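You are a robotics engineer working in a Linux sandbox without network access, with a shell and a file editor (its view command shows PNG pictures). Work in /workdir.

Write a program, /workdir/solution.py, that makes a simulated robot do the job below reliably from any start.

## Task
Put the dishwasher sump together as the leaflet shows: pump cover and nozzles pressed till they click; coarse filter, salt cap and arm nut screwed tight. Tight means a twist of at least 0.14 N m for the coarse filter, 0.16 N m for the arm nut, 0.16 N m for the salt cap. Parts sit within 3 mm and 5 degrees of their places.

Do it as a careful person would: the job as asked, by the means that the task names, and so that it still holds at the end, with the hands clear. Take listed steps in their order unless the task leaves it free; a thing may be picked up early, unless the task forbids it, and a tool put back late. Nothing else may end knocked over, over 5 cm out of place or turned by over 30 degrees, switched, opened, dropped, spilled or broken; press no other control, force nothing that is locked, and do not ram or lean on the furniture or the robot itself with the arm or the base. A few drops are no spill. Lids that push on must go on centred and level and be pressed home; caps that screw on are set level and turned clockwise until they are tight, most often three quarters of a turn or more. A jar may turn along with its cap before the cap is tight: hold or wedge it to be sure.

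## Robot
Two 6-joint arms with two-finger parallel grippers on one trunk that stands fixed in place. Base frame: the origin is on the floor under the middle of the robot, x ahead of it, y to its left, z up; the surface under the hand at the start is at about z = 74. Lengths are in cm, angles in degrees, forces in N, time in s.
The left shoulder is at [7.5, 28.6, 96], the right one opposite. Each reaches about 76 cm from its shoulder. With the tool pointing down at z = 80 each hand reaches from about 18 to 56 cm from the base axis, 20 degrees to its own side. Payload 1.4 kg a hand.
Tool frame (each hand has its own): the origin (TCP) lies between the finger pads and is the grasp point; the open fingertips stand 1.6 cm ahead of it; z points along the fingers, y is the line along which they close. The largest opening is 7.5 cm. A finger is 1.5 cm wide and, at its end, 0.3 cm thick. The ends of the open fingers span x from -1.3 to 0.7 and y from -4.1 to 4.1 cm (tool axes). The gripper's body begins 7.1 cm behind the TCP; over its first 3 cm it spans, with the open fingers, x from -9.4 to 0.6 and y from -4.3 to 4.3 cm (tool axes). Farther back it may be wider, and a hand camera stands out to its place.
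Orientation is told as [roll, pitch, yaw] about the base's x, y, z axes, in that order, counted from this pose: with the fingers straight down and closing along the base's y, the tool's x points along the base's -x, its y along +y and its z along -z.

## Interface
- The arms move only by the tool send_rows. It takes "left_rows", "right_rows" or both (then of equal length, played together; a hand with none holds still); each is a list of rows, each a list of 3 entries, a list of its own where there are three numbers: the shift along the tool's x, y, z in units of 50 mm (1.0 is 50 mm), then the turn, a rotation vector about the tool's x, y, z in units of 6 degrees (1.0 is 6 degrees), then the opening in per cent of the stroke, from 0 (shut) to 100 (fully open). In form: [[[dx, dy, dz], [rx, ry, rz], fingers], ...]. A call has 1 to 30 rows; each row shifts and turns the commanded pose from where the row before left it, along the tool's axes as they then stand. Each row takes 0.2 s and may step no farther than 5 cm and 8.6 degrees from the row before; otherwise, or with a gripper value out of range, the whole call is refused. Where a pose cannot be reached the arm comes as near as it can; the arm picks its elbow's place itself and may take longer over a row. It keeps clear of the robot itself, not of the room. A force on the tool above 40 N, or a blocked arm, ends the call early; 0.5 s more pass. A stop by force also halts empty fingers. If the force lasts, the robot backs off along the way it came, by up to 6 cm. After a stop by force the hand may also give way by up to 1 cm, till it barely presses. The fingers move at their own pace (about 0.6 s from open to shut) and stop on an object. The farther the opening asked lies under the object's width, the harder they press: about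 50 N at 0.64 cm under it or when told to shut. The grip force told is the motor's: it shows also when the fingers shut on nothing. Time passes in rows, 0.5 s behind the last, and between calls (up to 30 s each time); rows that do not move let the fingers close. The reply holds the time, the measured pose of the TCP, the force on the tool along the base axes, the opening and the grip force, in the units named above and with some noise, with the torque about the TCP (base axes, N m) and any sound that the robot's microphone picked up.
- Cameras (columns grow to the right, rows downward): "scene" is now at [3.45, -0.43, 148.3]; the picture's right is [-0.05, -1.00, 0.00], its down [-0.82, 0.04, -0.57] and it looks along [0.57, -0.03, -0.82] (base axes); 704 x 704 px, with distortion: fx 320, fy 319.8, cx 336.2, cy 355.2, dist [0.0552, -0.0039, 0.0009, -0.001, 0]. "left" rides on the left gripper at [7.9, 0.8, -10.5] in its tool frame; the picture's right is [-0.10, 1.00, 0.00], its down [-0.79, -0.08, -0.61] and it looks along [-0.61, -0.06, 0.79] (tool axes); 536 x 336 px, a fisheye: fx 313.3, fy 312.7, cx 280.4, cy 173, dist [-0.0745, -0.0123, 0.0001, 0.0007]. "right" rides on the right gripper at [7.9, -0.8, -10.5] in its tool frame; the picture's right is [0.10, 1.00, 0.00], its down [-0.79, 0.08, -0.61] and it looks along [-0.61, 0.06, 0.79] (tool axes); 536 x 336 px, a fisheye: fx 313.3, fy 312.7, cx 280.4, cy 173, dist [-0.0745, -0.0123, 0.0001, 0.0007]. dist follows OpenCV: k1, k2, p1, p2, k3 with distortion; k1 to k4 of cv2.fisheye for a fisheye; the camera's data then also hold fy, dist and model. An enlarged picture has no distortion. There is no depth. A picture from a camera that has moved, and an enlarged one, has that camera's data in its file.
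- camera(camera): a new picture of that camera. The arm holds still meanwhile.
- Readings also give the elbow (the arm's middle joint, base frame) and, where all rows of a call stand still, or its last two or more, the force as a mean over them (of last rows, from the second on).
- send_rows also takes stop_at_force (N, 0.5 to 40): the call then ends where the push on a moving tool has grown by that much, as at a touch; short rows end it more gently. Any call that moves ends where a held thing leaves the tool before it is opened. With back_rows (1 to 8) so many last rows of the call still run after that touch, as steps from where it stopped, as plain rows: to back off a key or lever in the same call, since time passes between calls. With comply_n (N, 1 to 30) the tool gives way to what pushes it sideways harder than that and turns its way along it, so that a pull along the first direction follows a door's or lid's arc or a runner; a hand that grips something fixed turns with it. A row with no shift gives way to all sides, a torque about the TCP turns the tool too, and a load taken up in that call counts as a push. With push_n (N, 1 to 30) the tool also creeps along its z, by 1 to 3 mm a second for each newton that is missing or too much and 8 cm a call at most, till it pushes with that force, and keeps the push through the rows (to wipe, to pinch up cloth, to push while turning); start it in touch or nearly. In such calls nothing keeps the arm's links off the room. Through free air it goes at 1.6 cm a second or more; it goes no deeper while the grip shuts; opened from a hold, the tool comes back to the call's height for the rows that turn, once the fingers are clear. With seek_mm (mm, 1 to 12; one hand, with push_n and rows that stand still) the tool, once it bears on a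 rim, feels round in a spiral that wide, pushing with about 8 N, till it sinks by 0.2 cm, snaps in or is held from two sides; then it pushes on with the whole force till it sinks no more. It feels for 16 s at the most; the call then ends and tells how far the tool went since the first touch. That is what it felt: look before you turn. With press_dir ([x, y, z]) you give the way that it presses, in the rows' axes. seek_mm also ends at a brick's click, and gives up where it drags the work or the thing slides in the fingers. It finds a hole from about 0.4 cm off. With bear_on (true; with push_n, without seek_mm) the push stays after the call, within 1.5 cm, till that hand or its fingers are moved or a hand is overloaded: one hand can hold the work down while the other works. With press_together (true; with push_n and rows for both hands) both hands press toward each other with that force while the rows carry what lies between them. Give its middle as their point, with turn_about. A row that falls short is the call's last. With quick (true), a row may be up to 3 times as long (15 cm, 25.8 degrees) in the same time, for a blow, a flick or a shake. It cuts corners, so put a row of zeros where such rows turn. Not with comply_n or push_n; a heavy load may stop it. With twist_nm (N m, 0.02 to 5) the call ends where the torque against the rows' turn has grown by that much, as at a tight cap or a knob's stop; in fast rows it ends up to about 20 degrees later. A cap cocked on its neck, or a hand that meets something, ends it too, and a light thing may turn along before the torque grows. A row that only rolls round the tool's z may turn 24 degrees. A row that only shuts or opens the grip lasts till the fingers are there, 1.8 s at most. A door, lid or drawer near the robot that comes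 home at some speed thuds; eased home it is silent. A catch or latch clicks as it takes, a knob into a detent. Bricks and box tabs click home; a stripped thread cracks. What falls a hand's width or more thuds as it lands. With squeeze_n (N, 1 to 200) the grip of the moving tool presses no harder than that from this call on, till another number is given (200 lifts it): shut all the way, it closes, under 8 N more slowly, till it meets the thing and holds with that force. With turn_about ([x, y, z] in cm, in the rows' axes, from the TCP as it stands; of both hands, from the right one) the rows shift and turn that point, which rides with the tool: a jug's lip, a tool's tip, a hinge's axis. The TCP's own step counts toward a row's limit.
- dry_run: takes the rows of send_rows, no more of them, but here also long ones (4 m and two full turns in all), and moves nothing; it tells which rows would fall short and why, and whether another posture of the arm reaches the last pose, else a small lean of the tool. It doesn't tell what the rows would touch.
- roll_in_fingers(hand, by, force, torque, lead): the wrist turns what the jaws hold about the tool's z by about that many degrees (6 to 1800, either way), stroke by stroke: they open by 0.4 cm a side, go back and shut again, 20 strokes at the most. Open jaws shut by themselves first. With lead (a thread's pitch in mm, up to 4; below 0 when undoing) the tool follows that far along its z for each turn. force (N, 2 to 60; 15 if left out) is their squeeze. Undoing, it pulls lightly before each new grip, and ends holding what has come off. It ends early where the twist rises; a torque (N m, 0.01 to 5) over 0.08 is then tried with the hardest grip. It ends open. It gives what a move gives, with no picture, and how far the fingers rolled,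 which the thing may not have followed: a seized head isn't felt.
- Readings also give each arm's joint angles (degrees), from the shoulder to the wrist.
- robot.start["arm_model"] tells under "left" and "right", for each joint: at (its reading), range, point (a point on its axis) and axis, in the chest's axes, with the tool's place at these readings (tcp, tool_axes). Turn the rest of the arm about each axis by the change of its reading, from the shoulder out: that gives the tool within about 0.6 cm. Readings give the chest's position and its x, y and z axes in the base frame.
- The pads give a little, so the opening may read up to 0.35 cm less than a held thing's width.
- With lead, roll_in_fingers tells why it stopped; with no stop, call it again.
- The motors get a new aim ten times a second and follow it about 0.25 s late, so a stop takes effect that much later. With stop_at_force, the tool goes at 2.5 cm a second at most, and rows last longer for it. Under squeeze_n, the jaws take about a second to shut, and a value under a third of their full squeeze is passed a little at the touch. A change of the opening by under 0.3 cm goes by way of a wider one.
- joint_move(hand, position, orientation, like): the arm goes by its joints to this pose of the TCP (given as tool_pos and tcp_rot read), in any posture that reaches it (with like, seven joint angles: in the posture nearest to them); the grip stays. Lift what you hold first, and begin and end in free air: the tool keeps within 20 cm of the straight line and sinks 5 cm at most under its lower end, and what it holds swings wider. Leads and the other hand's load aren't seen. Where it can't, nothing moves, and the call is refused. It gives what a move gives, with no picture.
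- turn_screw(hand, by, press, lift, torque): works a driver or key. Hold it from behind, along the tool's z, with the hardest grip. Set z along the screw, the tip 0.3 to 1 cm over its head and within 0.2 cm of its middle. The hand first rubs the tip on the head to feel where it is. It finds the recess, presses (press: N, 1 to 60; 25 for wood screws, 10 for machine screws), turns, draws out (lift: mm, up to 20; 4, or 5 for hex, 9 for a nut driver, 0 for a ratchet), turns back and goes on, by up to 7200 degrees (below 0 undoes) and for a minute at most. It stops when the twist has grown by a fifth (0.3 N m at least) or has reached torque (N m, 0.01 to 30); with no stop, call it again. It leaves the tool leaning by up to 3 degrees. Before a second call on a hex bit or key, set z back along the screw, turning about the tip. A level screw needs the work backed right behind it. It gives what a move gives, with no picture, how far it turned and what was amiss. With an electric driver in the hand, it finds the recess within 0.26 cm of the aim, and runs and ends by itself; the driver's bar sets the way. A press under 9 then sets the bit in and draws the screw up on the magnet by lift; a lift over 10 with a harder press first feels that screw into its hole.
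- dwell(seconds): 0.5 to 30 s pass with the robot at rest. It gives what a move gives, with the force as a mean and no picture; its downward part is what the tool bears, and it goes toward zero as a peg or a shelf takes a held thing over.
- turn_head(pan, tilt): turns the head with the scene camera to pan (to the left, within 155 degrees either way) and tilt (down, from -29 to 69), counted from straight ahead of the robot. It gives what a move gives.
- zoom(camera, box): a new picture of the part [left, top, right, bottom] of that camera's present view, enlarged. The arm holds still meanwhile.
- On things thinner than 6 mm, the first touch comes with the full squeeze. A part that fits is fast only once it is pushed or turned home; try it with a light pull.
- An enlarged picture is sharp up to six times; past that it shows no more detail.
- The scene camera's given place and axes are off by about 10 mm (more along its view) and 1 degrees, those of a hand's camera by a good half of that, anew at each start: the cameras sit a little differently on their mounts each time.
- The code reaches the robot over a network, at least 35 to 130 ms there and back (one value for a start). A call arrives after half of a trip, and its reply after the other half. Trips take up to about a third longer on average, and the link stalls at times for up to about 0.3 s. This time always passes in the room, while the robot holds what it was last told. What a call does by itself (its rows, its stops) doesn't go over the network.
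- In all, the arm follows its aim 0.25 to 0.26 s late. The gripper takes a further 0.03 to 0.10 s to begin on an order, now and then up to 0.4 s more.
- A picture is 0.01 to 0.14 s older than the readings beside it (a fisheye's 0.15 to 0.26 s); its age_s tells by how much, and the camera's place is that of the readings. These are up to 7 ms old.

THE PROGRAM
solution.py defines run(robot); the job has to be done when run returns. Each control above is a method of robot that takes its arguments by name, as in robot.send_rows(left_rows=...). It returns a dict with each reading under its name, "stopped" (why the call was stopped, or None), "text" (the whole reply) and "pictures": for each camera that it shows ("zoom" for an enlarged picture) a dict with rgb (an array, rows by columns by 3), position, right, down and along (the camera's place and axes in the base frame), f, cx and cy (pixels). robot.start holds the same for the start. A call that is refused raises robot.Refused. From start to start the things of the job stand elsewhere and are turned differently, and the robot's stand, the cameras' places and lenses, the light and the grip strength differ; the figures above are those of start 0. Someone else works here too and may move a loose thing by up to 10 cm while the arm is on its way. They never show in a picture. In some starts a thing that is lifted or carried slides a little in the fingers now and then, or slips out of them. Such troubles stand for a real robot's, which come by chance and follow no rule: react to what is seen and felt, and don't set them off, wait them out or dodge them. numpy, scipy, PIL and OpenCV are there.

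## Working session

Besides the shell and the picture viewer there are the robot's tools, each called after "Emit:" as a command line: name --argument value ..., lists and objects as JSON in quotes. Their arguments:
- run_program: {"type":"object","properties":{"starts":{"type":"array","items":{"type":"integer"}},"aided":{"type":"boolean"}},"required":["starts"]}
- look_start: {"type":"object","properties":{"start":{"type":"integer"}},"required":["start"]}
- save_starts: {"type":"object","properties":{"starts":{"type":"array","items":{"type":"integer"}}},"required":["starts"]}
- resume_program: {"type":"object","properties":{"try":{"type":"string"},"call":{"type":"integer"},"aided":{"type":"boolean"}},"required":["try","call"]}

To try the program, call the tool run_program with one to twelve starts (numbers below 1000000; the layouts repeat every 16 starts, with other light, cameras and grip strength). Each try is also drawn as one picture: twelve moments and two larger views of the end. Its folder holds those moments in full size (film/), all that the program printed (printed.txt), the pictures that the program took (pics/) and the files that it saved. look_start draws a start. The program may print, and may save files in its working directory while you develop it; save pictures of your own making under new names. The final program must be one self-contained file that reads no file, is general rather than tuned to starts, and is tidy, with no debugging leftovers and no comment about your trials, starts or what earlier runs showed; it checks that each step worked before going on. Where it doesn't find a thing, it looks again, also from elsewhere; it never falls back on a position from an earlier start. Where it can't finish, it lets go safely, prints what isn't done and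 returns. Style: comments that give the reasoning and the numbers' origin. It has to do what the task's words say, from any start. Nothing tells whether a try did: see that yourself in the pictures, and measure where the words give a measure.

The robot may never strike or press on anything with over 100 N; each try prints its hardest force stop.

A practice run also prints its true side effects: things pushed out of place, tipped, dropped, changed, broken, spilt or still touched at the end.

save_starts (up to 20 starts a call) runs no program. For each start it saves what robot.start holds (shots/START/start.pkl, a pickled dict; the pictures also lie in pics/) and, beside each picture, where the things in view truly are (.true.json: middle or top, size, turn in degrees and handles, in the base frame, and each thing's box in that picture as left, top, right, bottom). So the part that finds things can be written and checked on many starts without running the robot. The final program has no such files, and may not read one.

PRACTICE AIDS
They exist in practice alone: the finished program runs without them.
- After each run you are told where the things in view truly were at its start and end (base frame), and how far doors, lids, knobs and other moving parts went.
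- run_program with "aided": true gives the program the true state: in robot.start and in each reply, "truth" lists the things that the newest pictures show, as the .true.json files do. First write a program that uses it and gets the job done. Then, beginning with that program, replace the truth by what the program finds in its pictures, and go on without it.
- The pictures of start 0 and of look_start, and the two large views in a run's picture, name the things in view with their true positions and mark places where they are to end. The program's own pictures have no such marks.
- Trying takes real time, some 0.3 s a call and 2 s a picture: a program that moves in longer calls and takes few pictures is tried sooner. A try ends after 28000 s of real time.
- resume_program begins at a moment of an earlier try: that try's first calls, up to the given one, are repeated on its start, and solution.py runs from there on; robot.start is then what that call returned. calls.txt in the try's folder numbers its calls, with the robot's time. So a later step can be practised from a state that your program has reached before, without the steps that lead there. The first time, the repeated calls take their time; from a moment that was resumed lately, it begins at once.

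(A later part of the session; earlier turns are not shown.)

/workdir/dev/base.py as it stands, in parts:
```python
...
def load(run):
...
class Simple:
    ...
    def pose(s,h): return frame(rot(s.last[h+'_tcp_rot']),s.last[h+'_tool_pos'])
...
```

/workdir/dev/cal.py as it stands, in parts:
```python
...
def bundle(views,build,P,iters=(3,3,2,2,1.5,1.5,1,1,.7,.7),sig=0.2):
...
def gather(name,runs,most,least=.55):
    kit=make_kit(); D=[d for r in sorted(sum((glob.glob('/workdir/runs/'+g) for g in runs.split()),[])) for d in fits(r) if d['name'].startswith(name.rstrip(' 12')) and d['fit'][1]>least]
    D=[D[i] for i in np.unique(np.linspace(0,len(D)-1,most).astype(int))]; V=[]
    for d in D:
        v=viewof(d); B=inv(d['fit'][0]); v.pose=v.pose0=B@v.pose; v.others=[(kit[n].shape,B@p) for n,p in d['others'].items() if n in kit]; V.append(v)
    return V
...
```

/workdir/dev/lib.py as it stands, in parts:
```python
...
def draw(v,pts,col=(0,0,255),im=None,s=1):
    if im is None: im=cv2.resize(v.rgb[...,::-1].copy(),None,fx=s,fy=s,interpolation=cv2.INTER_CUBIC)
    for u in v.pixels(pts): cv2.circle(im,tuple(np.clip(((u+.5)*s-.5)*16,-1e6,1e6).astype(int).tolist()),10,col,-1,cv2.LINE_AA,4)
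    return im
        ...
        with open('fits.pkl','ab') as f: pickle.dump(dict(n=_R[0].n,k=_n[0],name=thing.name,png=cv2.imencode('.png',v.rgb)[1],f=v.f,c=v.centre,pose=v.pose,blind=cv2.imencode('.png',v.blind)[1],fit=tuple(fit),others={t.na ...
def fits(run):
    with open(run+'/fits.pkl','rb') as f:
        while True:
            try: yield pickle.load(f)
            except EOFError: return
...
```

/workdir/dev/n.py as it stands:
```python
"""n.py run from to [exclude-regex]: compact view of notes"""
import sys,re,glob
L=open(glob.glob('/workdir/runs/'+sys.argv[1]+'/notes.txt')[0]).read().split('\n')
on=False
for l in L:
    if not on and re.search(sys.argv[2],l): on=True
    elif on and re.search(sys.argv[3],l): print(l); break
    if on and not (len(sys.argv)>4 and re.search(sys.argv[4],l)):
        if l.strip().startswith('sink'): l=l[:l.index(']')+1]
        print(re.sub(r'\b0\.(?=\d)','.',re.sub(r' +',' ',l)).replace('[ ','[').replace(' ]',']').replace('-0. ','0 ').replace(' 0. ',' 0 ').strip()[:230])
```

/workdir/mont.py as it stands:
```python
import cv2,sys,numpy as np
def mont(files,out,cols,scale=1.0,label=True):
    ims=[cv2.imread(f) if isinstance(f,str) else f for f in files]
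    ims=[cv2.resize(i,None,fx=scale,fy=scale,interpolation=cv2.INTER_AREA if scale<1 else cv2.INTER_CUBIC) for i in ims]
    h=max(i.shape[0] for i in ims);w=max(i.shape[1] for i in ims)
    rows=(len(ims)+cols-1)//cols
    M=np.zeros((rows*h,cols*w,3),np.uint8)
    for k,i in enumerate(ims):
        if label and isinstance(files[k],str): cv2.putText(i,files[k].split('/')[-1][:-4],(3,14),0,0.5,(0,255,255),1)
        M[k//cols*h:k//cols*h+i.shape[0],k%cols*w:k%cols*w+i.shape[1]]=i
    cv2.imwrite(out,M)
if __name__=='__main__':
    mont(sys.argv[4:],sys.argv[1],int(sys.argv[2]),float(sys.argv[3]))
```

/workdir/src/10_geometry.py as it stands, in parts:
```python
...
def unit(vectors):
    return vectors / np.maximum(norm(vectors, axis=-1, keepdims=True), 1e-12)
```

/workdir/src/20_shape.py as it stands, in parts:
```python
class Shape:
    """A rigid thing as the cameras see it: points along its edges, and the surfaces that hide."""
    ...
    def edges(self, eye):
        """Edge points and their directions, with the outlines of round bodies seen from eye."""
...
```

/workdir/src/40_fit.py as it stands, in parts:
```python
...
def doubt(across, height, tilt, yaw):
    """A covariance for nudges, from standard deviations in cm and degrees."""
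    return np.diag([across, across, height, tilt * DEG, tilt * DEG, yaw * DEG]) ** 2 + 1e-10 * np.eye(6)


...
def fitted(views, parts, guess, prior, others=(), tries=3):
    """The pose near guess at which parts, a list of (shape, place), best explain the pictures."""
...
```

View /workdir/runs/015_start11/film.png

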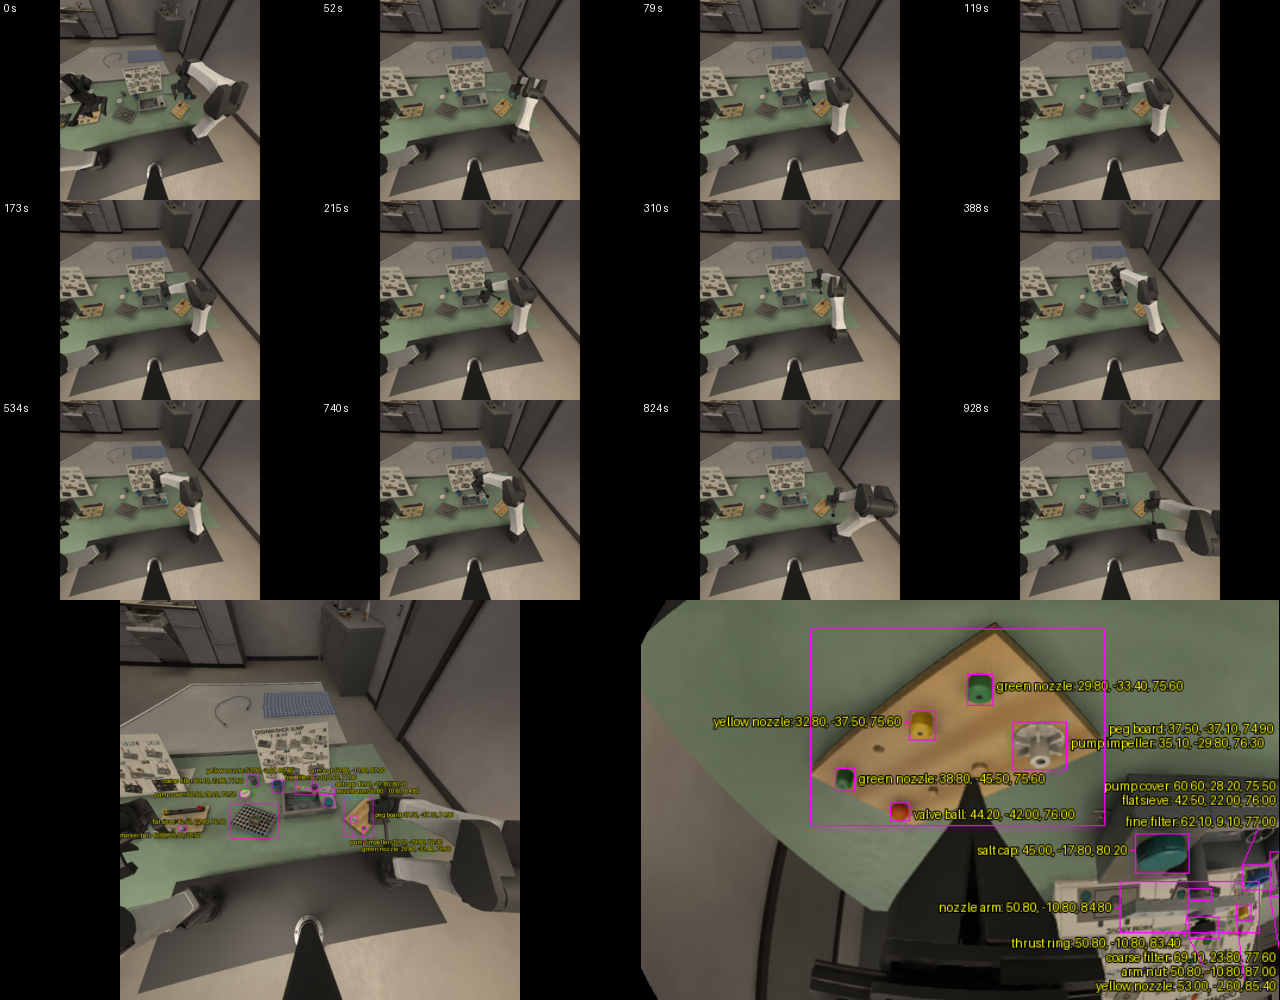

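```bash
cd /workdir && python dev/n.py 015_start11 'CK 208' 'CK 462' 'sight sump|turn' | cut -c1-170; python dev/n.py 015_start1 'CK 173' 'XXX' | cut -c1-200;  python dev/n.py 015_start4 'CK 126' 'XXX' 'sight sump|turn' | cut -c1-170
```

```text
CK 208 arm nut t=482 cpu=77
PLAN arm nut 2.709 18.0
sight arm nut .679 195 [.33 -.38 -.19 -.24 -.5 .01]
sight arm nut .621 195 [-.02 .1 .01 .01 -.12 -.01]
at grasp 0 [.07 -.01 0 -.07 -.24 .09] 31.005
shut [.07 0 -.01 -.07 -.24 .09] 2.81 59.1
load arm nut .559 128 [.08 .03 -.11 0 .16 .06] 2.81
load arm nut .552 128 [-.01 0 .01 .03 -.02 -.02] 2.81
sink 3.30 [.01 -.04 3.24 -.13 .09 .03]
sink 2.60 [.14 .09 2.81 .02 -.04 .18]
sink 2.10 [0. .04 2.05 -.12 .27 .1]
load arm nut .537 128 [0. 0 0 -.04 -.01 .03] 2.81
sink 1.80 [.06 .06 1.83 -.13 .1 .21]
sink 1.55 [-.04 -.05 1.29 -.18 .28 .12]
sink .90 [-.02 .12 .95 .02 .04 .26]
gate 1.3 True
sink .10 [.07 -.06 .89 .27 -.3 .1]
press 4 [.02 0 .81 .08 .16 .1] [-4.14 -1.89 2.74]
load arm nut .554 128 [-.03 0 .05 .07 -.09 -.03] 2.81
final [.09 .04 .92 .08 -.02 .09] [([50.8, -10.8, 87.6], [86.8, 88.3], 0, -22.0)]
CK 232 arm nut down t=534 cpu=85
stroke 0 [([50.8, -10.8, 87.5], [86.8, 88.3], 0, -68.0)]
stroke 1 [([50.8, -10.8, 87.5], [86.7, 88.3], 0, -160.0)]
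stroke 2 [([50.8, -10.8, 87.5], [86.7, 88.2], 0, 106.0)]
stroke 3 [([50.8, -10.8, 87.4], [86.7, 88.2], 0, 14.0)]
stroke 4 [([50.8, -10.8, 87.4], [86.6, 88.1], 0, -79.0)]
stroke 5 [([50.8, -10.8, 87.3], [86.6, 88.1], 0, -173.0)]
stroke 6 [([50.8, -10.8, 87.3], [86.6, 88.1], 0, 94.0)]
stroke 7 [([50.8, -10.8, 87.3], [86.5, 88.0], 0, -1.0)]
stroke 8 [([50.8, -10.8, 87.2], [86.5, 88.0], 0, -95.0)]
stroke 9 [([50.8, -10.8, 87.2], [86.4, 87.9], 0, 169.0)]
stroke 10 [([50.8, -10.8, 87.2], [86.4, 87.9], 0, 77.0)]
stroke 11 [([50.8, -10.8, 87.1], [86.4, 87.9], 0, -16.0)]
stroke 12 [([50.8, -10.8, 87.1], [86.3, 87.8], 0, -110.0)]
stroke 13 [([50.8, -10.8, 87.0], [86.3, 87.8], 0, 154.0)]
stroke 14 [([50.8, -10.8, 87.0], [86.2, 87.7], 0, 58.0)]
stroke 15 [([50.8, -10.8, 87.0], [86.2, 87.7], 0, -38.0)]
CK 457 arm nut screwed t=933 cpu=113
SEATED arm nut .636 [-.09 .11 .19 .62 -.74 0.] [.2 .7 -.68] [([50.8, -10.8, 87.0], [86.2, 87.7], 0, -39.0)]
CK 462 yellow nozzle 1 t=939 cpu=115
CK 173 coarse filter t=436 cpu=82
PLAN coarse filter 4.206 33.0
sight coarse filter .624 310 [.54 .33 -.19 -.43 .29 -.04]
sight coarse filter .572 311 [-.06 -.05 0 -.23 .3 .24]
at grasp 3 [.01 -.05 -.15 .04 .1 -0.] 44.382
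shut [.22 -.08 .02 .11 -.33 -.01] .0 40.7
load coarse filter .025 291 [-.18 -.02 -.15 -.01 1.12 .87] .0

CK 126 fine filter t=321 cpu=66
PLAN fine filter 3.985 36.0
sight fine filter .846 435 [.08 .13 .03 .19 0 0.]
sight fine filter .834 432 [.03 .03 -.04 .09 -.02 0.]
at grasp 3 [-.05 -.02 -.22 -.03 .22 -0.] 46.076
shut [-.06 0 -.19 .01 .32 -0.] 5.55 53.8
load fine filter .873 383 [-.03 -.02 -.02 .02 .03 .02] 5.55
load fine filter .869 383 [.01 0 -.01 .01 .01 -.01] 5.55
sink 7.20 [-.22 .1 6.83 .41 .33 .13]
sink 6.50 [.18 -.03 6.61 -.39 -.47 .2]
sink 6.00 [-.11 .04 5.87 -.29 -.35 .2]
load fine filter .895 384 [0 0 .01 .01 .02 -.01] 5.55
mate .793 1047 [-.01 -.01 -.01 -.08 -.25 -.01] [-2.73 -.54 5.23]
sink 5.70 [-.11 0 5.79 -.14 -.19 0.]
sink 5.45 [.07 -.09 5.65 -.22 -.28 .01]
sink 4.80 [.13 -.12 5.16 -.31 -.38 .02]
lap 0 [-.31 .3 4.05 .48 .66 -.02] [1.2 -2. .6]
gate 5.2 True
sink 2.67 [-.04 -.07 2.94 .01 -.13 .02]
sink 1.97 [.07 .02 2.09 -.37 -.31 .11]
sink 1.47 [.01 -.07 1.39 -.36 -.4 .06]
load fine filter .908 296 [0. 0 0 .03 -.01 -.03] 5.55
sink 1.17 [-.03 .01 1.18 -.28 -.4 -.22]
sink .92 [-.03 .08 .69 .06 .02 -.11]
sink .27 [-.06 -.01 .53 .11 .09 -.11]
lap 0 [-.23 .12 .2 .22 .48 -.22] [.4 .2 1.7]
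gate .67 True
press 2 [-.14 .07 .22 .02 .26 .08] [.68 -.58 2.76]
load fine filter .914 282 [0 0 0 .01 -.1 -.01] 5.55
final [-.1 .09 .28 .15 .27 .12] [([48.5, -4.6, 78.4], [75.4, 81.4], 0, -109.0)]
CK 163 fine filter down t=394 cpu=77
SEATED fine filter .858 [-.11 .1 .32 .25 .34 0.] [.54 -.47 -.7] [([48.5, -4.6, 78.4], [75.4, 81.4], 0, -109.0)]
CK 168 coarse filter t=403 cpu=79
PLAN coarse filter 4.567 33.0
sight coarse filter .607 308 [.33 .17 -.23 .39 .7 2.96]
sight coarse filter .643 310 [-.01 -.14 .02 .19 .6 -.01]
at grasp 3 [-.01 .03 -.18 .08 .18 .07] 37.561
shut [.15 -.02 -.08 -.05 -.2 .08] 3.9 54.3
load coarse filter .629 282 [-.16 -.01 .52 -2.12 2.14 -2.61] 3.9
load coarse filter .634 282 [.01 -.01 -.01 -.2 -.03 -.25] 3.9
sink 7.70 [.01 -.15 7.88 -.34 .07 .13]
sink 7.00 [-.08 -.08 7. -.08 .15 .1]
sink 6.50 [.03 -.06 6.52 -.17 .06 .25]
load coarse filter .654 281 [0 0 0 -.19 0 -.23] 3.9
mate .754 420 [-.03 -.14 .08 -.14 -.42 -.05] [-2.7 -.64 1.59]
sink 6.20 [-.09 .07 5.82 .34 .02 -.02]
sink 5.95 [0 .15 5.76 .33 .01 .08]
sink 5.30 [.13 -.07 5.57 .07 -.26 .01]
lap 0 [-.27 .13 4.6 .75 .98 .1] [6. -6.6 1.2]
gate 5.7 True
sink 3.30 [.14 -.04 2.96 -.28 -.48 .01]
sink 2.60 [.1 -.01 2.55 -.29 -.59 .01]
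sink 2.10 [.09 .02 2.34 -.29 -.5 -.08]
load coarse filter .623 207 [.03 0 -.05 .84 .39 .45] 3.9
sink 1.80 [-.03 .08 1.86 -.35 -.13 -.02]
sink 1.55 [.03 -.02 1.65 -.35 -.03 -.12]
sink .90 [-.03 -.06 1.14 -.44 -.14 -.07]
lap 0 [-.13 .17 .88 .31 .11 .25] [-.3 -.8 2.4]
gate 1.3 True
sink .10 [.13 -.09 .85 -.14 -.46 .27]
press 4 [.07 0 .79 -.05 -.27 .02] [-1.14 1.42 2.9]
load coarse filter .657 183 [-.01 .01 -.02 .7 -.11 -.18] 3.9
final [.18 -.1 .86 -.77 -.44 -.15] [([48.3, -4.5, 80.4], [76.6, 84.2], 4, -90.0)]
CK 206 coarse filter down t=480 cpu=90
stroke 0 [([48.5, -4.3, 80.4], [76.6, 84.1], 3, -175.0)]
sight coarse filter .378 224 [-1.04 -.39 -.22 -.27 -.4 -3.3]
```

```bash
cd /workdir && ls runs/015_start4/*coarse* runs/015_start1/*coarse*; python mont.py tmp/a.png 4 0.85 $(ls runs/015_start4/*coarse* | sed -n '1p;2p;3p;6p;8p') $(ls runs/015_start1/*coarse*)
```

```text
runs/015_start1/fit_0175_072_coarsefilter.jpg
runs/015_start1/fit_0177_073_coarsefilter.jpg
runs/015_start1/fit_0185_074_coarsefilter.jpg
runs/015_start4/fit_0170_072_coarsefilter.jpg
runs/015_start4/fit_0172_073_coarsefilter.jpg
runs/015_start4/fit_0180_074_coarsefilter.jpg
runs/015_start4/fit_0182_075_coarsefilter.jpg
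runs/015_start4/fit_0187_078_coarsefilter.jpg
runs/015_start4/fit_0197_082_coarsefilter.jpg
runs/015_start4/fit_0205_085_coarsefilter.jpg
runs/015_start4/fit_0218_089_coarsefilter.jpg
```

View /workdir/tmp/a.png

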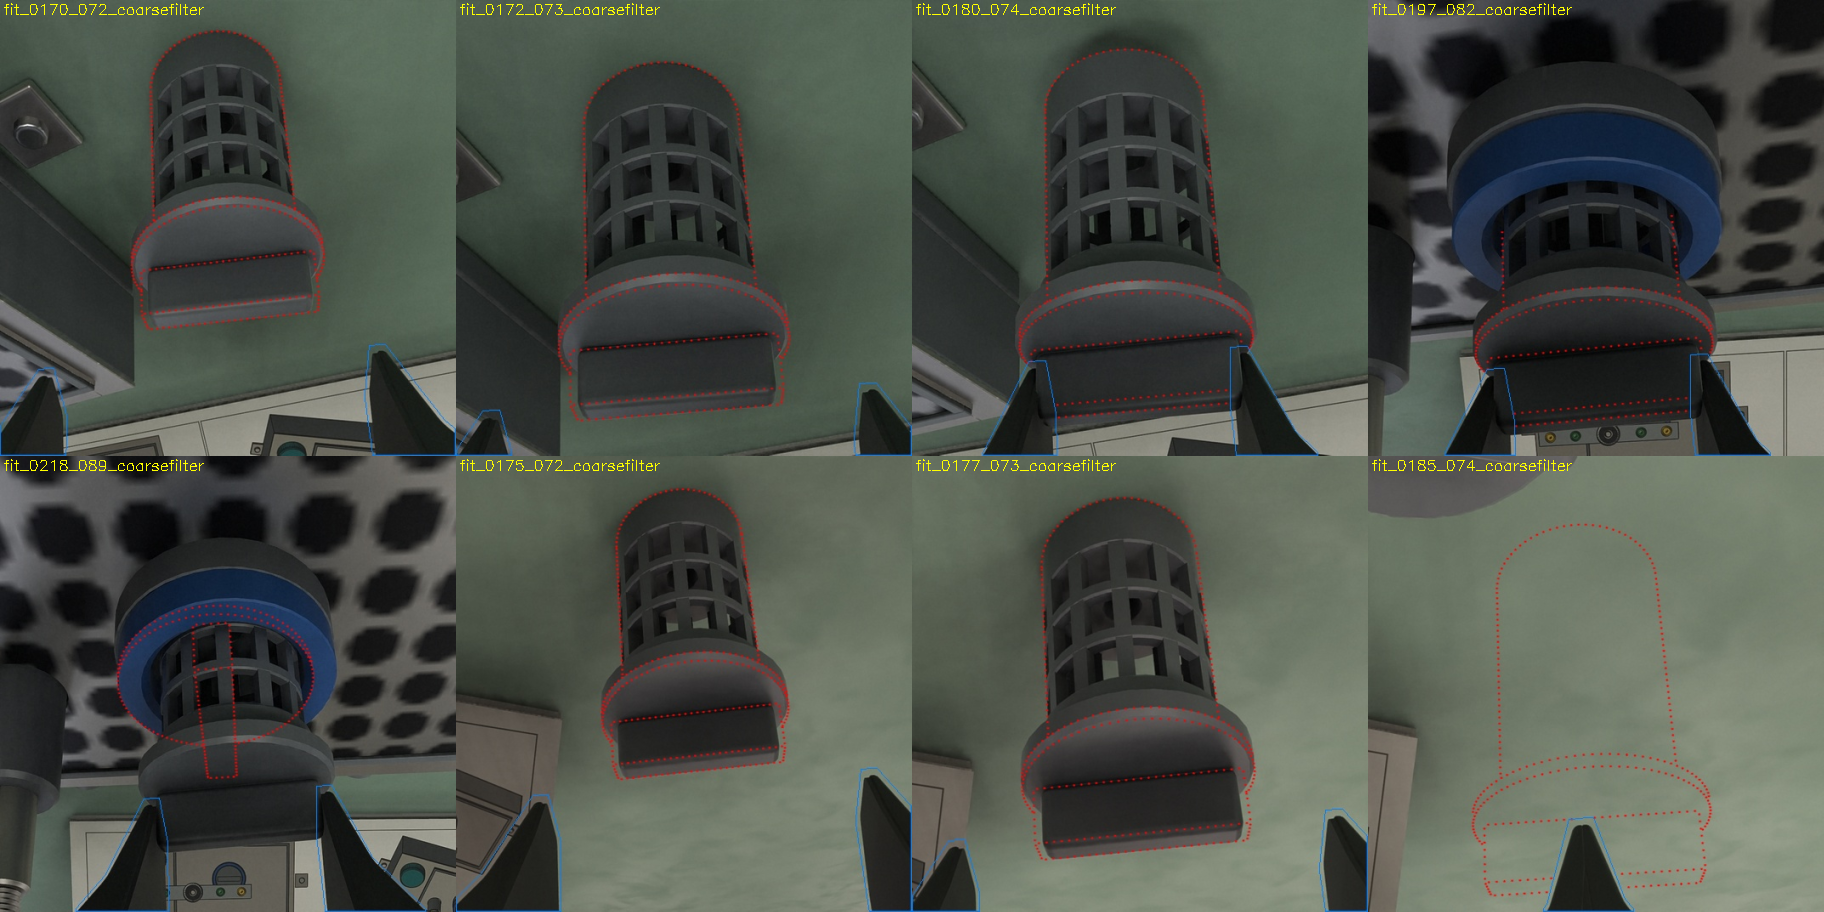

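```bash
cd /workdir && python mont.py tmp/a.png 4 0.85 $(ls runs/015_start14/*armnut* | sed -n '2p;3p;5p') $(ls runs/015_start11/*armnut*| sed -n '5p') $(ls runs/015_start11/*saltcap*| sed -n '2p;5p') $(ls runs/015_start11/*ring*| sed -n '2p;5p') $(ls runs/015_start11/*yellow*| sed -n '2p;5p') $(ls runs/015_start14/*green*| sed -n '5p') $(ls runs/015_start11/*nozzlearm*| sed -n '5p')
```

```text
(no output)
```

View /workdir/tmp/a.png

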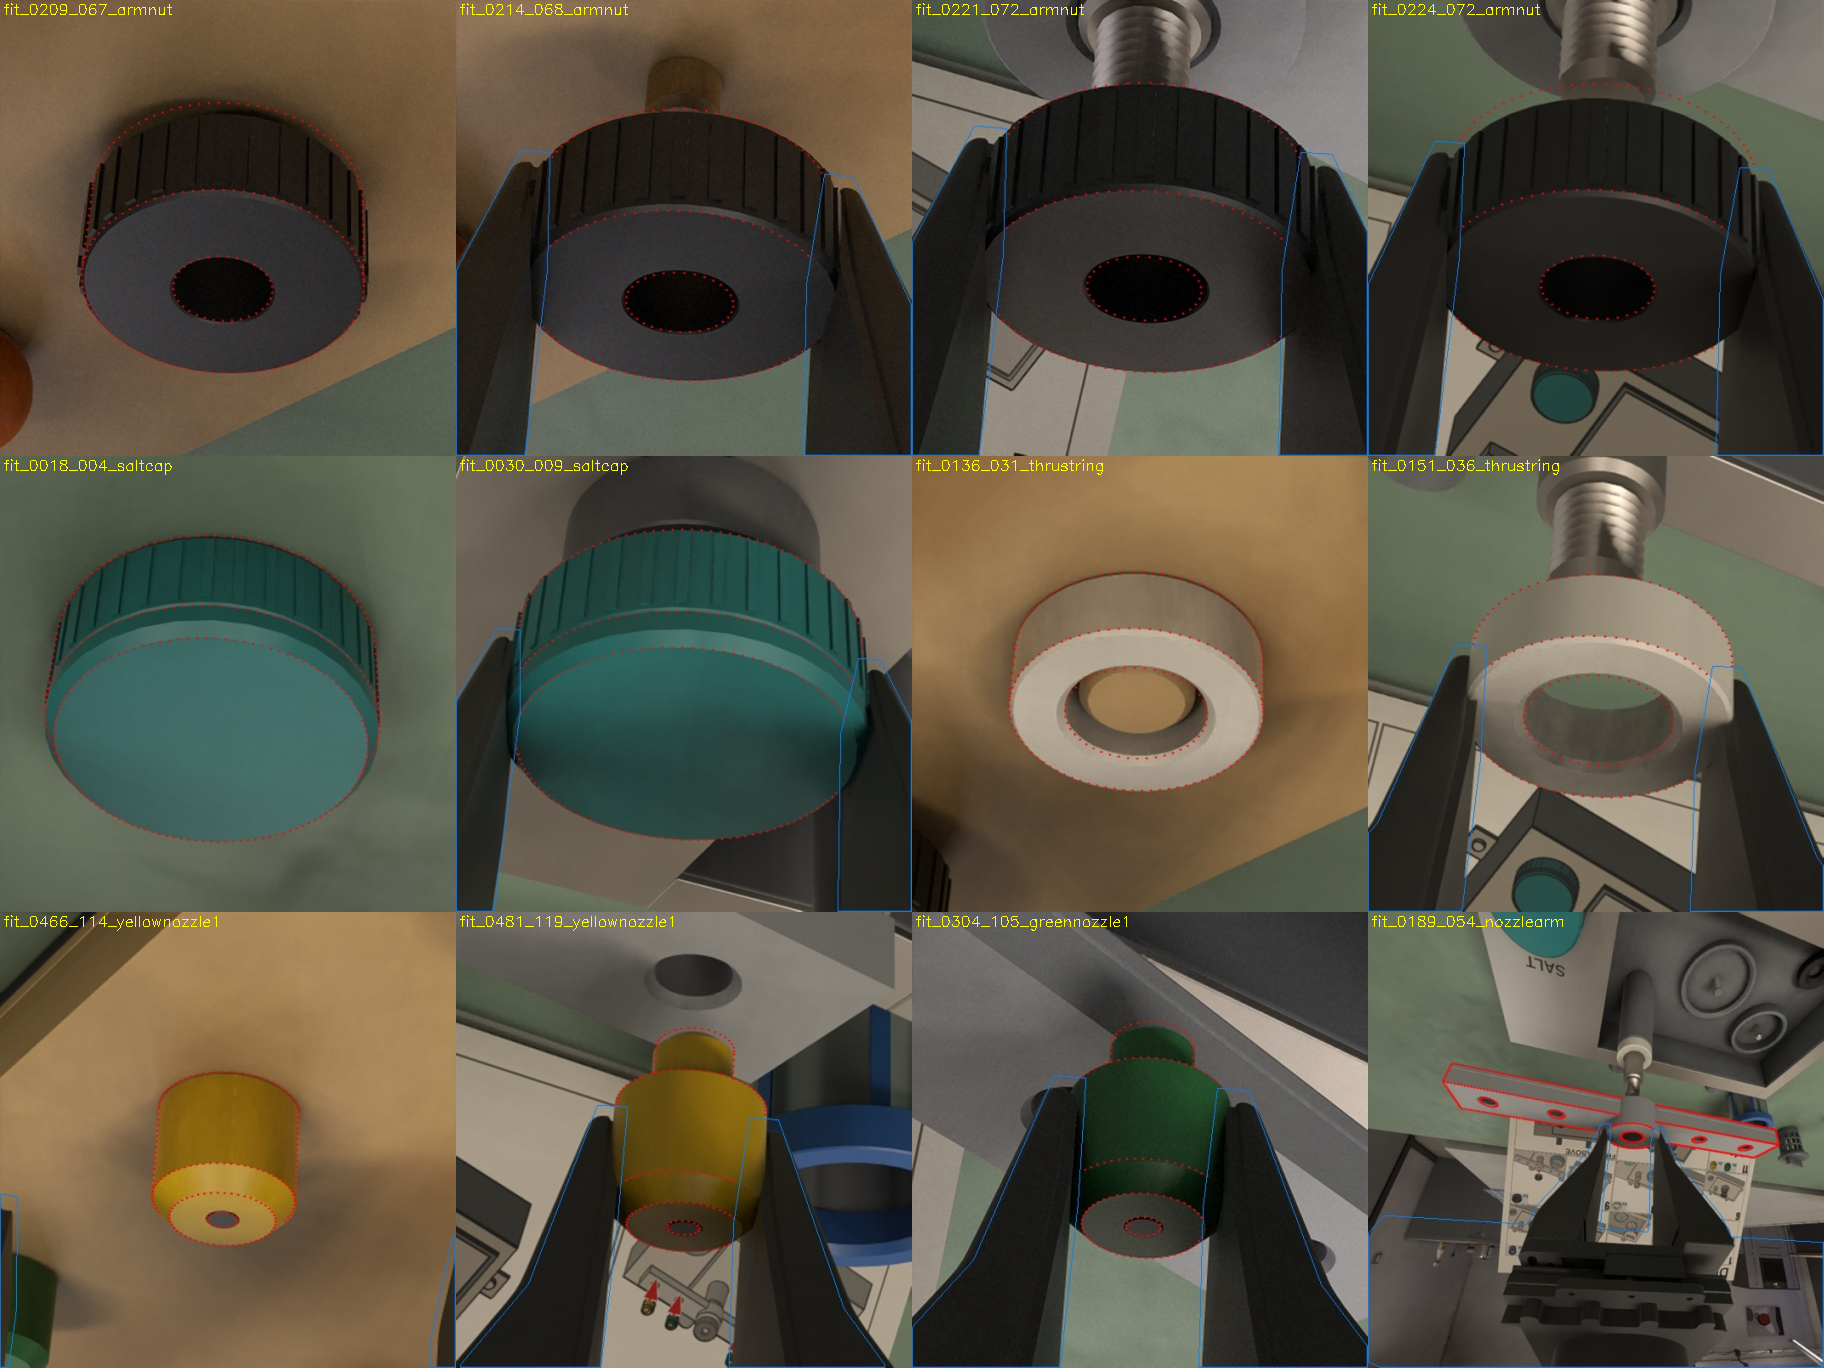

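```bash
cd /workdir && cat > dev/cal2.py <<'E'
"""cal2.py name 'expr with ~literals' runglob [maxviews] [least]"""
from cal import *
name,expr=sys.argv[1],sys.argv[2]
P={l:float(l) for l in re.findall(r'~(\d+\.?\d*)',expr)}
code=compile(re.sub(r'~(\d+\.?\d*)',r'_P["\1"]',expr),'e','eval')
lathe = lambda spacing, profile, *faint: Shape(spacing).lathe(profile, faint=faint)
b=lambda P: eval(code,dict(globals(),_P=P))
V=gather(name,sys.argv[3],int(sys.argv[4]) if len(sys.argv)>4 else 30,float(sys.argv[5]) if len(sys.argv)>5 else .5)
for rnd in range(3):
    S=b(P); q=[]
    for v in V:
        pr=doubt(.1,.1,.7,4); d=unit(v.pose[:3,3]); pr[:3,:3]+=.1*np.outer(d,d)
        v.pose=v.pose0; f=fitted([v],[(S,np.eye(4))],np.eye(4),pr,v.others); v.pose=inv(f.pose)@v.pose; v._maps={}; q.append(f.quality)
    V=[v for v,x in zip(V,q) if x>.8*np.median(q)]
    bundle(V,b,P,iters=(3,3,2,2,1.5,1.5,1,1,.7,.7) if rnd==0 else (1.5,1,1,.7,.7,.5,.5))
S=b(P)
print(re.sub(r'~(\d+\.?\d*)',lambda m:'%.3f'%P[m[1]],expr))
mont([draw(v,v.edges([(S,np.eye(4))],v.others)[0]) for v in V[::max(1,len(V)//6)][:6]],'tmp/m_%s.png'%name.split()[0],3)
E
(python dev/cal2.py "arm nut" "lathe(0.1,[(~1.51,~0.47),(~1.51,~1.45),(1.5,1.5),(~0.56,1.5),(~0.56,0)],4)" "015* 014* 013* 011* 010*" &
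python dev/cal2.py "coarse filter" "lathe(0.15,[(1.83,~0.13),(1.83,~5.5),(~2.38,~5.5),(~2.38,6.07),(0,6.07)],1).box(~2.0,~0.39,6.07,~7.25).circle(~1.8,~1.5).circle(~1.8,~2.7).circle(~1.8,~3.9).circle(1.83,~4.8)" "015* 014* 013* 011* 010*"; wait) 2>&1 | tail -20
```

```text
Traceback (most recent call last):
Traceback (most recent call last):
  File "/workdir/dev/cal2.py", line 8, in <module>
    V=gather(name,sys.argv[3],int(sys.argv[4]) if len(sys.argv)>4 else 30,float(sys.argv[5]) if len(sys.argv)>5 else .5)
  File "/workdir/dev/cal.py", line 34, in gather
    kit=make_kit(); D=[d for r in sorted(sum((glob.glob('/workdir/runs/'+g) for g in runs.split()),[])) for d in fits(r) if d['name'].startswith(name.rstrip(' 12')) and d['fit'][1]>least]
                                                                                                                 ~~~~^^^
  File "/workdir/dev/lib.py", line 25, in fits
    with open(run+'/fits.pkl','rb') as f:
         ~~~~^^^^^^^^^^^^^^^^^^^^^^
FileNotFoundError: [Errno 2] No such file or directory: '/workdir/runs/013_start3/fits.pkl'
  File "/workdir/dev/cal2.py", line 8, in <module>
    V=gather(name,sys.argv[3],int(sys.argv[4]) if len(sys.argv)>4 else 30,float(sys.argv[5]) if len(sys.argv)>5 else .5)
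  File "/workdir/dev/cal.py", line 34, in gather
    kit=make_kit(); D=[d for r in sorted(sum((glob.glob('/workdir/runs/'+g) for g in runs.split()),[])) for d in fits(r) if d['name'].startswith(name.rstrip(' 12')) and d['fit'][1]>least]
                                                                                                                 ~~~~^^^
  File "/workdir/dev/lib.py", line 25, in fits
    with open(run+'/fits.pkl','rb') as f:
         ~~~~^^^^^^^^^^^^^^^^^^^^^^
FileNotFoundError: [Errno 2] No such file or directory: '/workdir/runs/013_start3/fits.pkl'
```

```bash
cd /workdir && ls runs/*/fits.pkl && sed -i "s#^def fits(run):#def fits(run):\n    if not os.path.exists(run+'/fits.pkl'): return#" dev/lib.py && ls dev/cal2.py &&
(python dev/cal2.py "arm nut" "lathe(0.1,[(~1.51,~0.47),(~1.51,~1.45),(1.5,1.5),(~0.56,1.5),(~0.56,0)],4)" "01*" &
python dev/cal2.py "coarse filter" "lathe(0.15,[(1.83,~0.13),(1.83,~5.5),(~2.38,~5.5),(~2.38,6.07),(0,6.07)],1).box(~2.0,~0.39,6.07,~7.25).circle(~1.8,~1.5).circle(~1.8,~2.7).circle(~1.8,~3.9).circle(1.83,~4.8)" "01*"; wait) 2>&1 | tail -20
```

```text
runs/010_start3/fits.pkl
runs/011_start6/fits.pkl
runs/011_start7/fits.pkl
runs/015_start1/fits.pkl
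runs/015_start11/fits.pkl
runs/015_start14/fits.pkl
runs/015_start4/fits.pkl
dev/cal2.py
n 9 rms 0.83 q 0.67 0.13->0.206(0.006) 5.5->5.509(0.002) 2.38->2.428(0.002) 2.0->2.057(0.002) 0.39->0.195(0.002) 7.25->7.323(0.002) 1.8->1.819(0.003) 1.5->1.340(0.005) 2.7->2.585(0.004) 3.9->3.828(0.004) 4.8->4.715(0.003)
range ratio 1.0022
n 9 rms 0.62 q 0.69 0.13->0.180(0.005) 5.5->5.511(0.001) 2.38->2.429(0.001) 2.0->2.051(0.002) 0.39->0.184(0.002) 7.25->7.298(0.001) 1.8->1.816(0.003) 1.5->1.329(0.005) 2.7->2.569(0.004) 3.9->3.827(0.004) 4.8->4.708(0.002)
range ratio 1.0006
n 9 rms 0.58 q 0.72 0.13->0.159(0.004) 5.5->5.512(0.001) 2.38->2.425(0.001) 2.0->2.050(0.002) 0.39->0.168(0.001) 7.25->7.295(0.001) 1.8->1.816(0.003) 1.5->1.312(0.004) 2.7->2.540(0.004) 3.9->3.824(0.003) 4.8->4.707(0.002)
range ratio 1.0003
lathe(0.15,[(1.83,0.159),(1.83,5.512),(2.425,5.512),(2.425,6.07),(0,6.07)],1).box(2.050,0.168,6.07,7.295).circle(1.816,1.312).circle(1.816,2.540).circle(1.816,3.824).circle(1.83,4.707)
n 14 rms 1.34 q 0.73 1.51->1.500(0.001) 0.47->0.460(0.003) 1.45->1.494(0.001) 0.56->0.538(0.001)
range ratio 0.9858
n 14 rms 0.83 q 0.82 1.51->1.500(0.001) 0.47->0.472(0.002) 1.45->1.495(0.001) 0.56->0.535(0.001)
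range ratio 0.9829
n 14 rms 0.82 q 0.82 1.51->1.500(0.001) 0.47->0.473(0.002) 1.45->1.495(0.001) 0.56->0.535(0.001)
range ratio 0.9828
lathe(0.1,[(1.500,0.473),(1.500,1.495),(1.5,1.5),(0.535,1.5),(0.535,0)],4)
```

View /workdir/tmp/m_coarse.png

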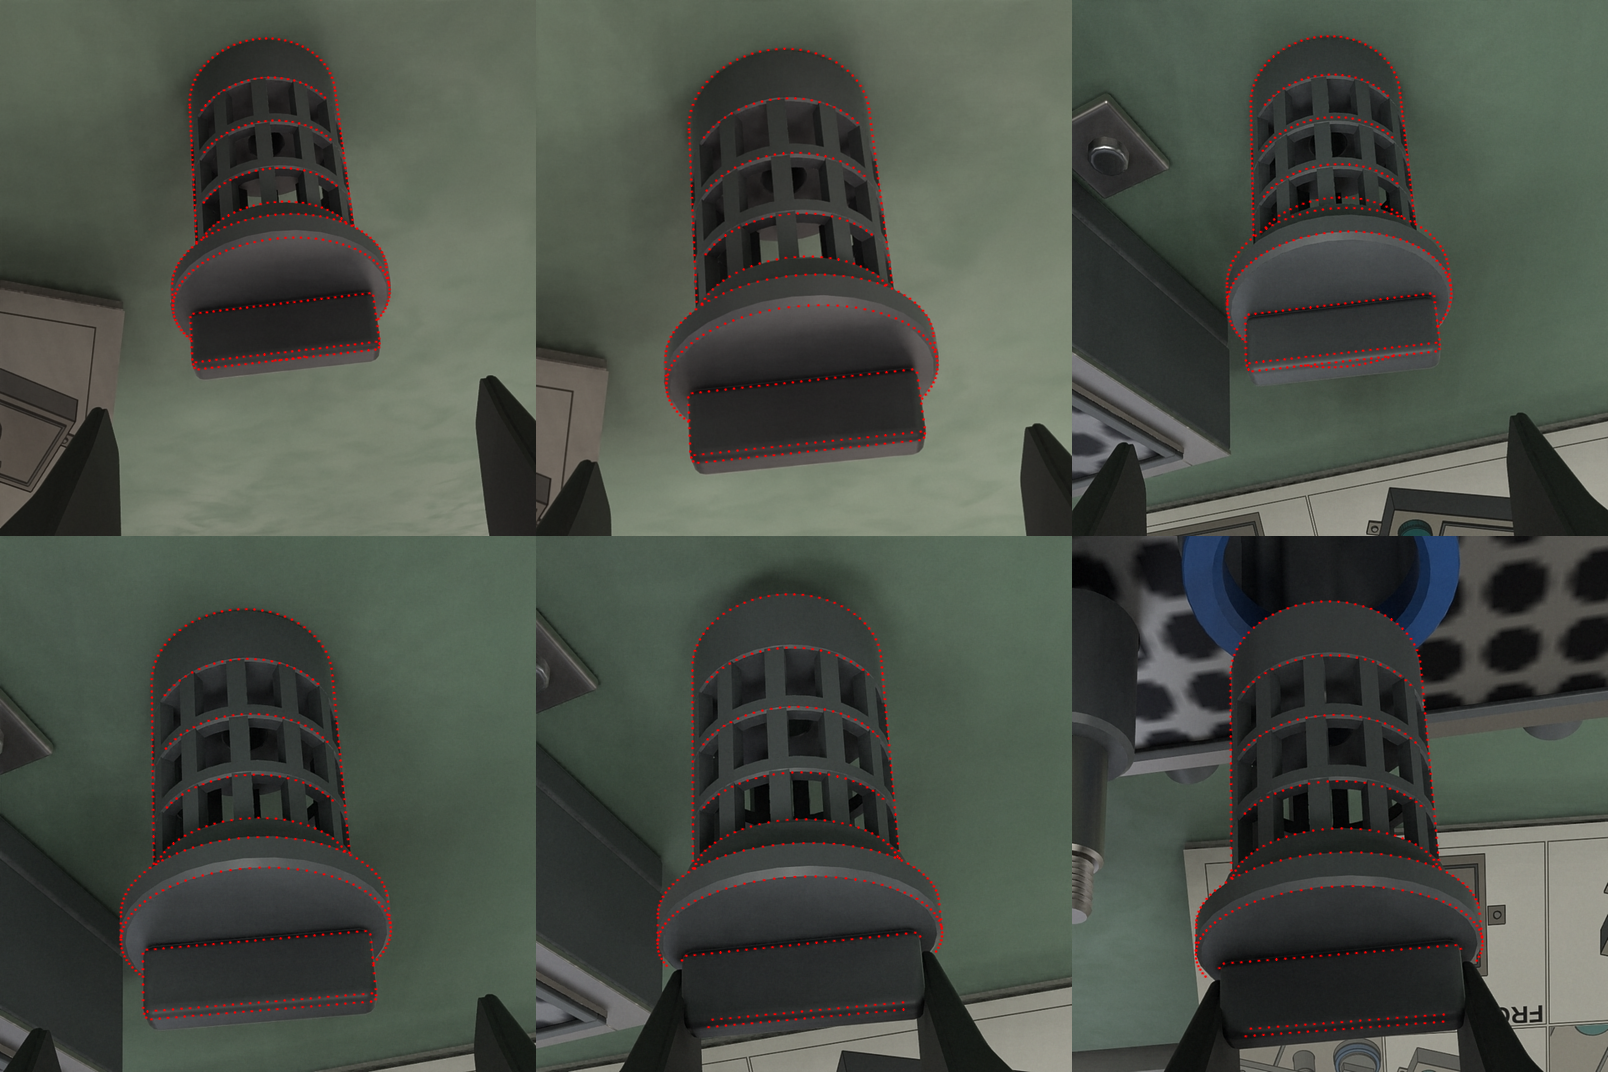

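```bash
cd /workdir && python - <<'E'
import json,glob,collections
S=collections.defaultdict(set)
for f in glob.glob('shots/*/pics/*scene*.true.json'):
    d=json.load(open(f)); d=d if isinstance(d,list) else d.get('things',d)
    for t in d:
        S[t['name']].add((tuple(t.get('size',())),tuple(t.get('foot_top_z',()))))
for k,v in S.items():
    if any(w in k for w in('sump','ball','impeller','cover','sieve','filter','cap','ring','nozzle','nut','peg','leaflet','rest')): print(k,sorted(v)[:3])
E
(python dev/cal2.py "coarse filter" "lathe(0.15,[(~1.83,~0.16),(~1.83,~5.5),(~2.42,~5.5),(~2.42,~5.97),(~2.28,~6.1),(0,~6.1)],1).box(~2.03,~0.38,~6.1,~7.4).circle(~1.816,~1.33).circle(~1.816,~2.57).circle(~1.816,~3.83).circle(~1.83,~4.71)" "01*" | tail -2 &
python dev/cal2.py "salt cap" "lathe(0.12, [(~2.42, ~0.05), (~2.42, ~1.4), (2.238, 1.8), (0, 1.8)]).circle(~2.36,~1.66)" "01*" | tail -3; wait) 2>&1
(python dev/cal2.py "thrust ring" "lathe(0.1, [(1.3, ~0.05), (1.3, 0.8), (~0.81,0.8),(~0.729, ~0.71), (~0.729, 0)], 4)" "01*" | tail -3 &
python dev/cal2.py "yellow nozzle 1" "Shape(0.07).lathe([(0, ~0.1), (~0.4, ~0.1), (~0.4, ~0.7), (0.75, ~0.7), (0.75, ~1.8), (~0.554, 2.03),(~0.159, 2.03), (0, 2.03)], faint=(2,))" "01*" | tail -3; wait) 2>&1
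```

```text
pump impeller [((3.6, 3.6, 2.0), (75.3, 77.3))]
valve ball [((1.8, 1.8, 1.8), (75.1, 76.9))]
flat sieve [((20.2, 13.2, 1.2), (75.4, 76.6))]
fine filter [((5.7, 5.6, 6.0), (74.0, 80.0))]
thrust ring [((2.6, 2.5, 0.8), (75.3, 76.1))]
nozzle arm [((20.4, 3.2, 2.0), (74.0, 76.0))]
pump cover [((5.8, 5.8, 3.1), (74.0, 77.1))]
coarse filter [((4.8, 4.8, 7.3), (74.0, 81.3))]
arm nut [((3.0, 3.0, 1.5), (75.3, 76.8))]
yellow nozzle [((1.5, 1.5, 2.0), (74.6, 76.6))]
green nozzle [((1.5, 1.5, 2.0), (74.6, 76.6))]
salt cap [((4.9, 4.9, 1.8), (74.0, 75.8))]
sieve rest [((11.5, 10.0, 1.4), (74.0, 75.4))]
peg board [((21.0, 12.4, 1.9), (74.0, 75.9))]
brass thumb nut [((2.6, 2.6, 1.4), (75.0, 76.4))]
range ratio 0.9925
lathe(0.15,[(1.813,0.139),(1.813,5.570),(2.406,5.570),(2.406,5.956),(2.307,6.062),(0,6.062)],1).box(1.975,0.372,6.062,7.405).circle(1.821,1.300).circle(1.821,2.584).circle(1.821,3.793).circle(1.813,4.749)
n 14 rms 0.58 q 0.87 2.42->2.393(0.001) 0.05->0.070(0.001) 1.4->1.323(0.001) 2.36->2.382(0.001) 1.66->1.649(0.001)
range ratio 0.9908
lathe(0.12, [(2.393, 0.070), (2.393, 1.323), (2.238, 1.8), (0, 1.8)]).circle(2.382,1.649)
n 16 rms 1.09 q 0.72 0.05->0.080(0.002) 0.81->0.733(0.001) 0.729->0.734(0.003) 0.71->0.767(0.003)
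range ratio 0.9956
lathe(0.1, [(1.3, 0.080), (1.3, 0.8), (0.733,0.8),(0.734, 0.767), (0.734, 0)], 4)
n 18 rms 0.71 q 0.88 0.1->0.090(0.004) 0.4->0.400(0.002) 0.7->0.720(0.003) 1.8->1.820(0.001) 0.554->0.554(0.001) 0.159->0.172(0.001)
range ratio 0.9937
Shape(0.07).lathe([(0, 0.090), (0.400, 0.090), (0.400, 0.720), (0.75, 0.720), (0.75, 1.820), (0.554, 2.03),(0.172, 2.03), (0, 2.03)], faint=(2,))
```

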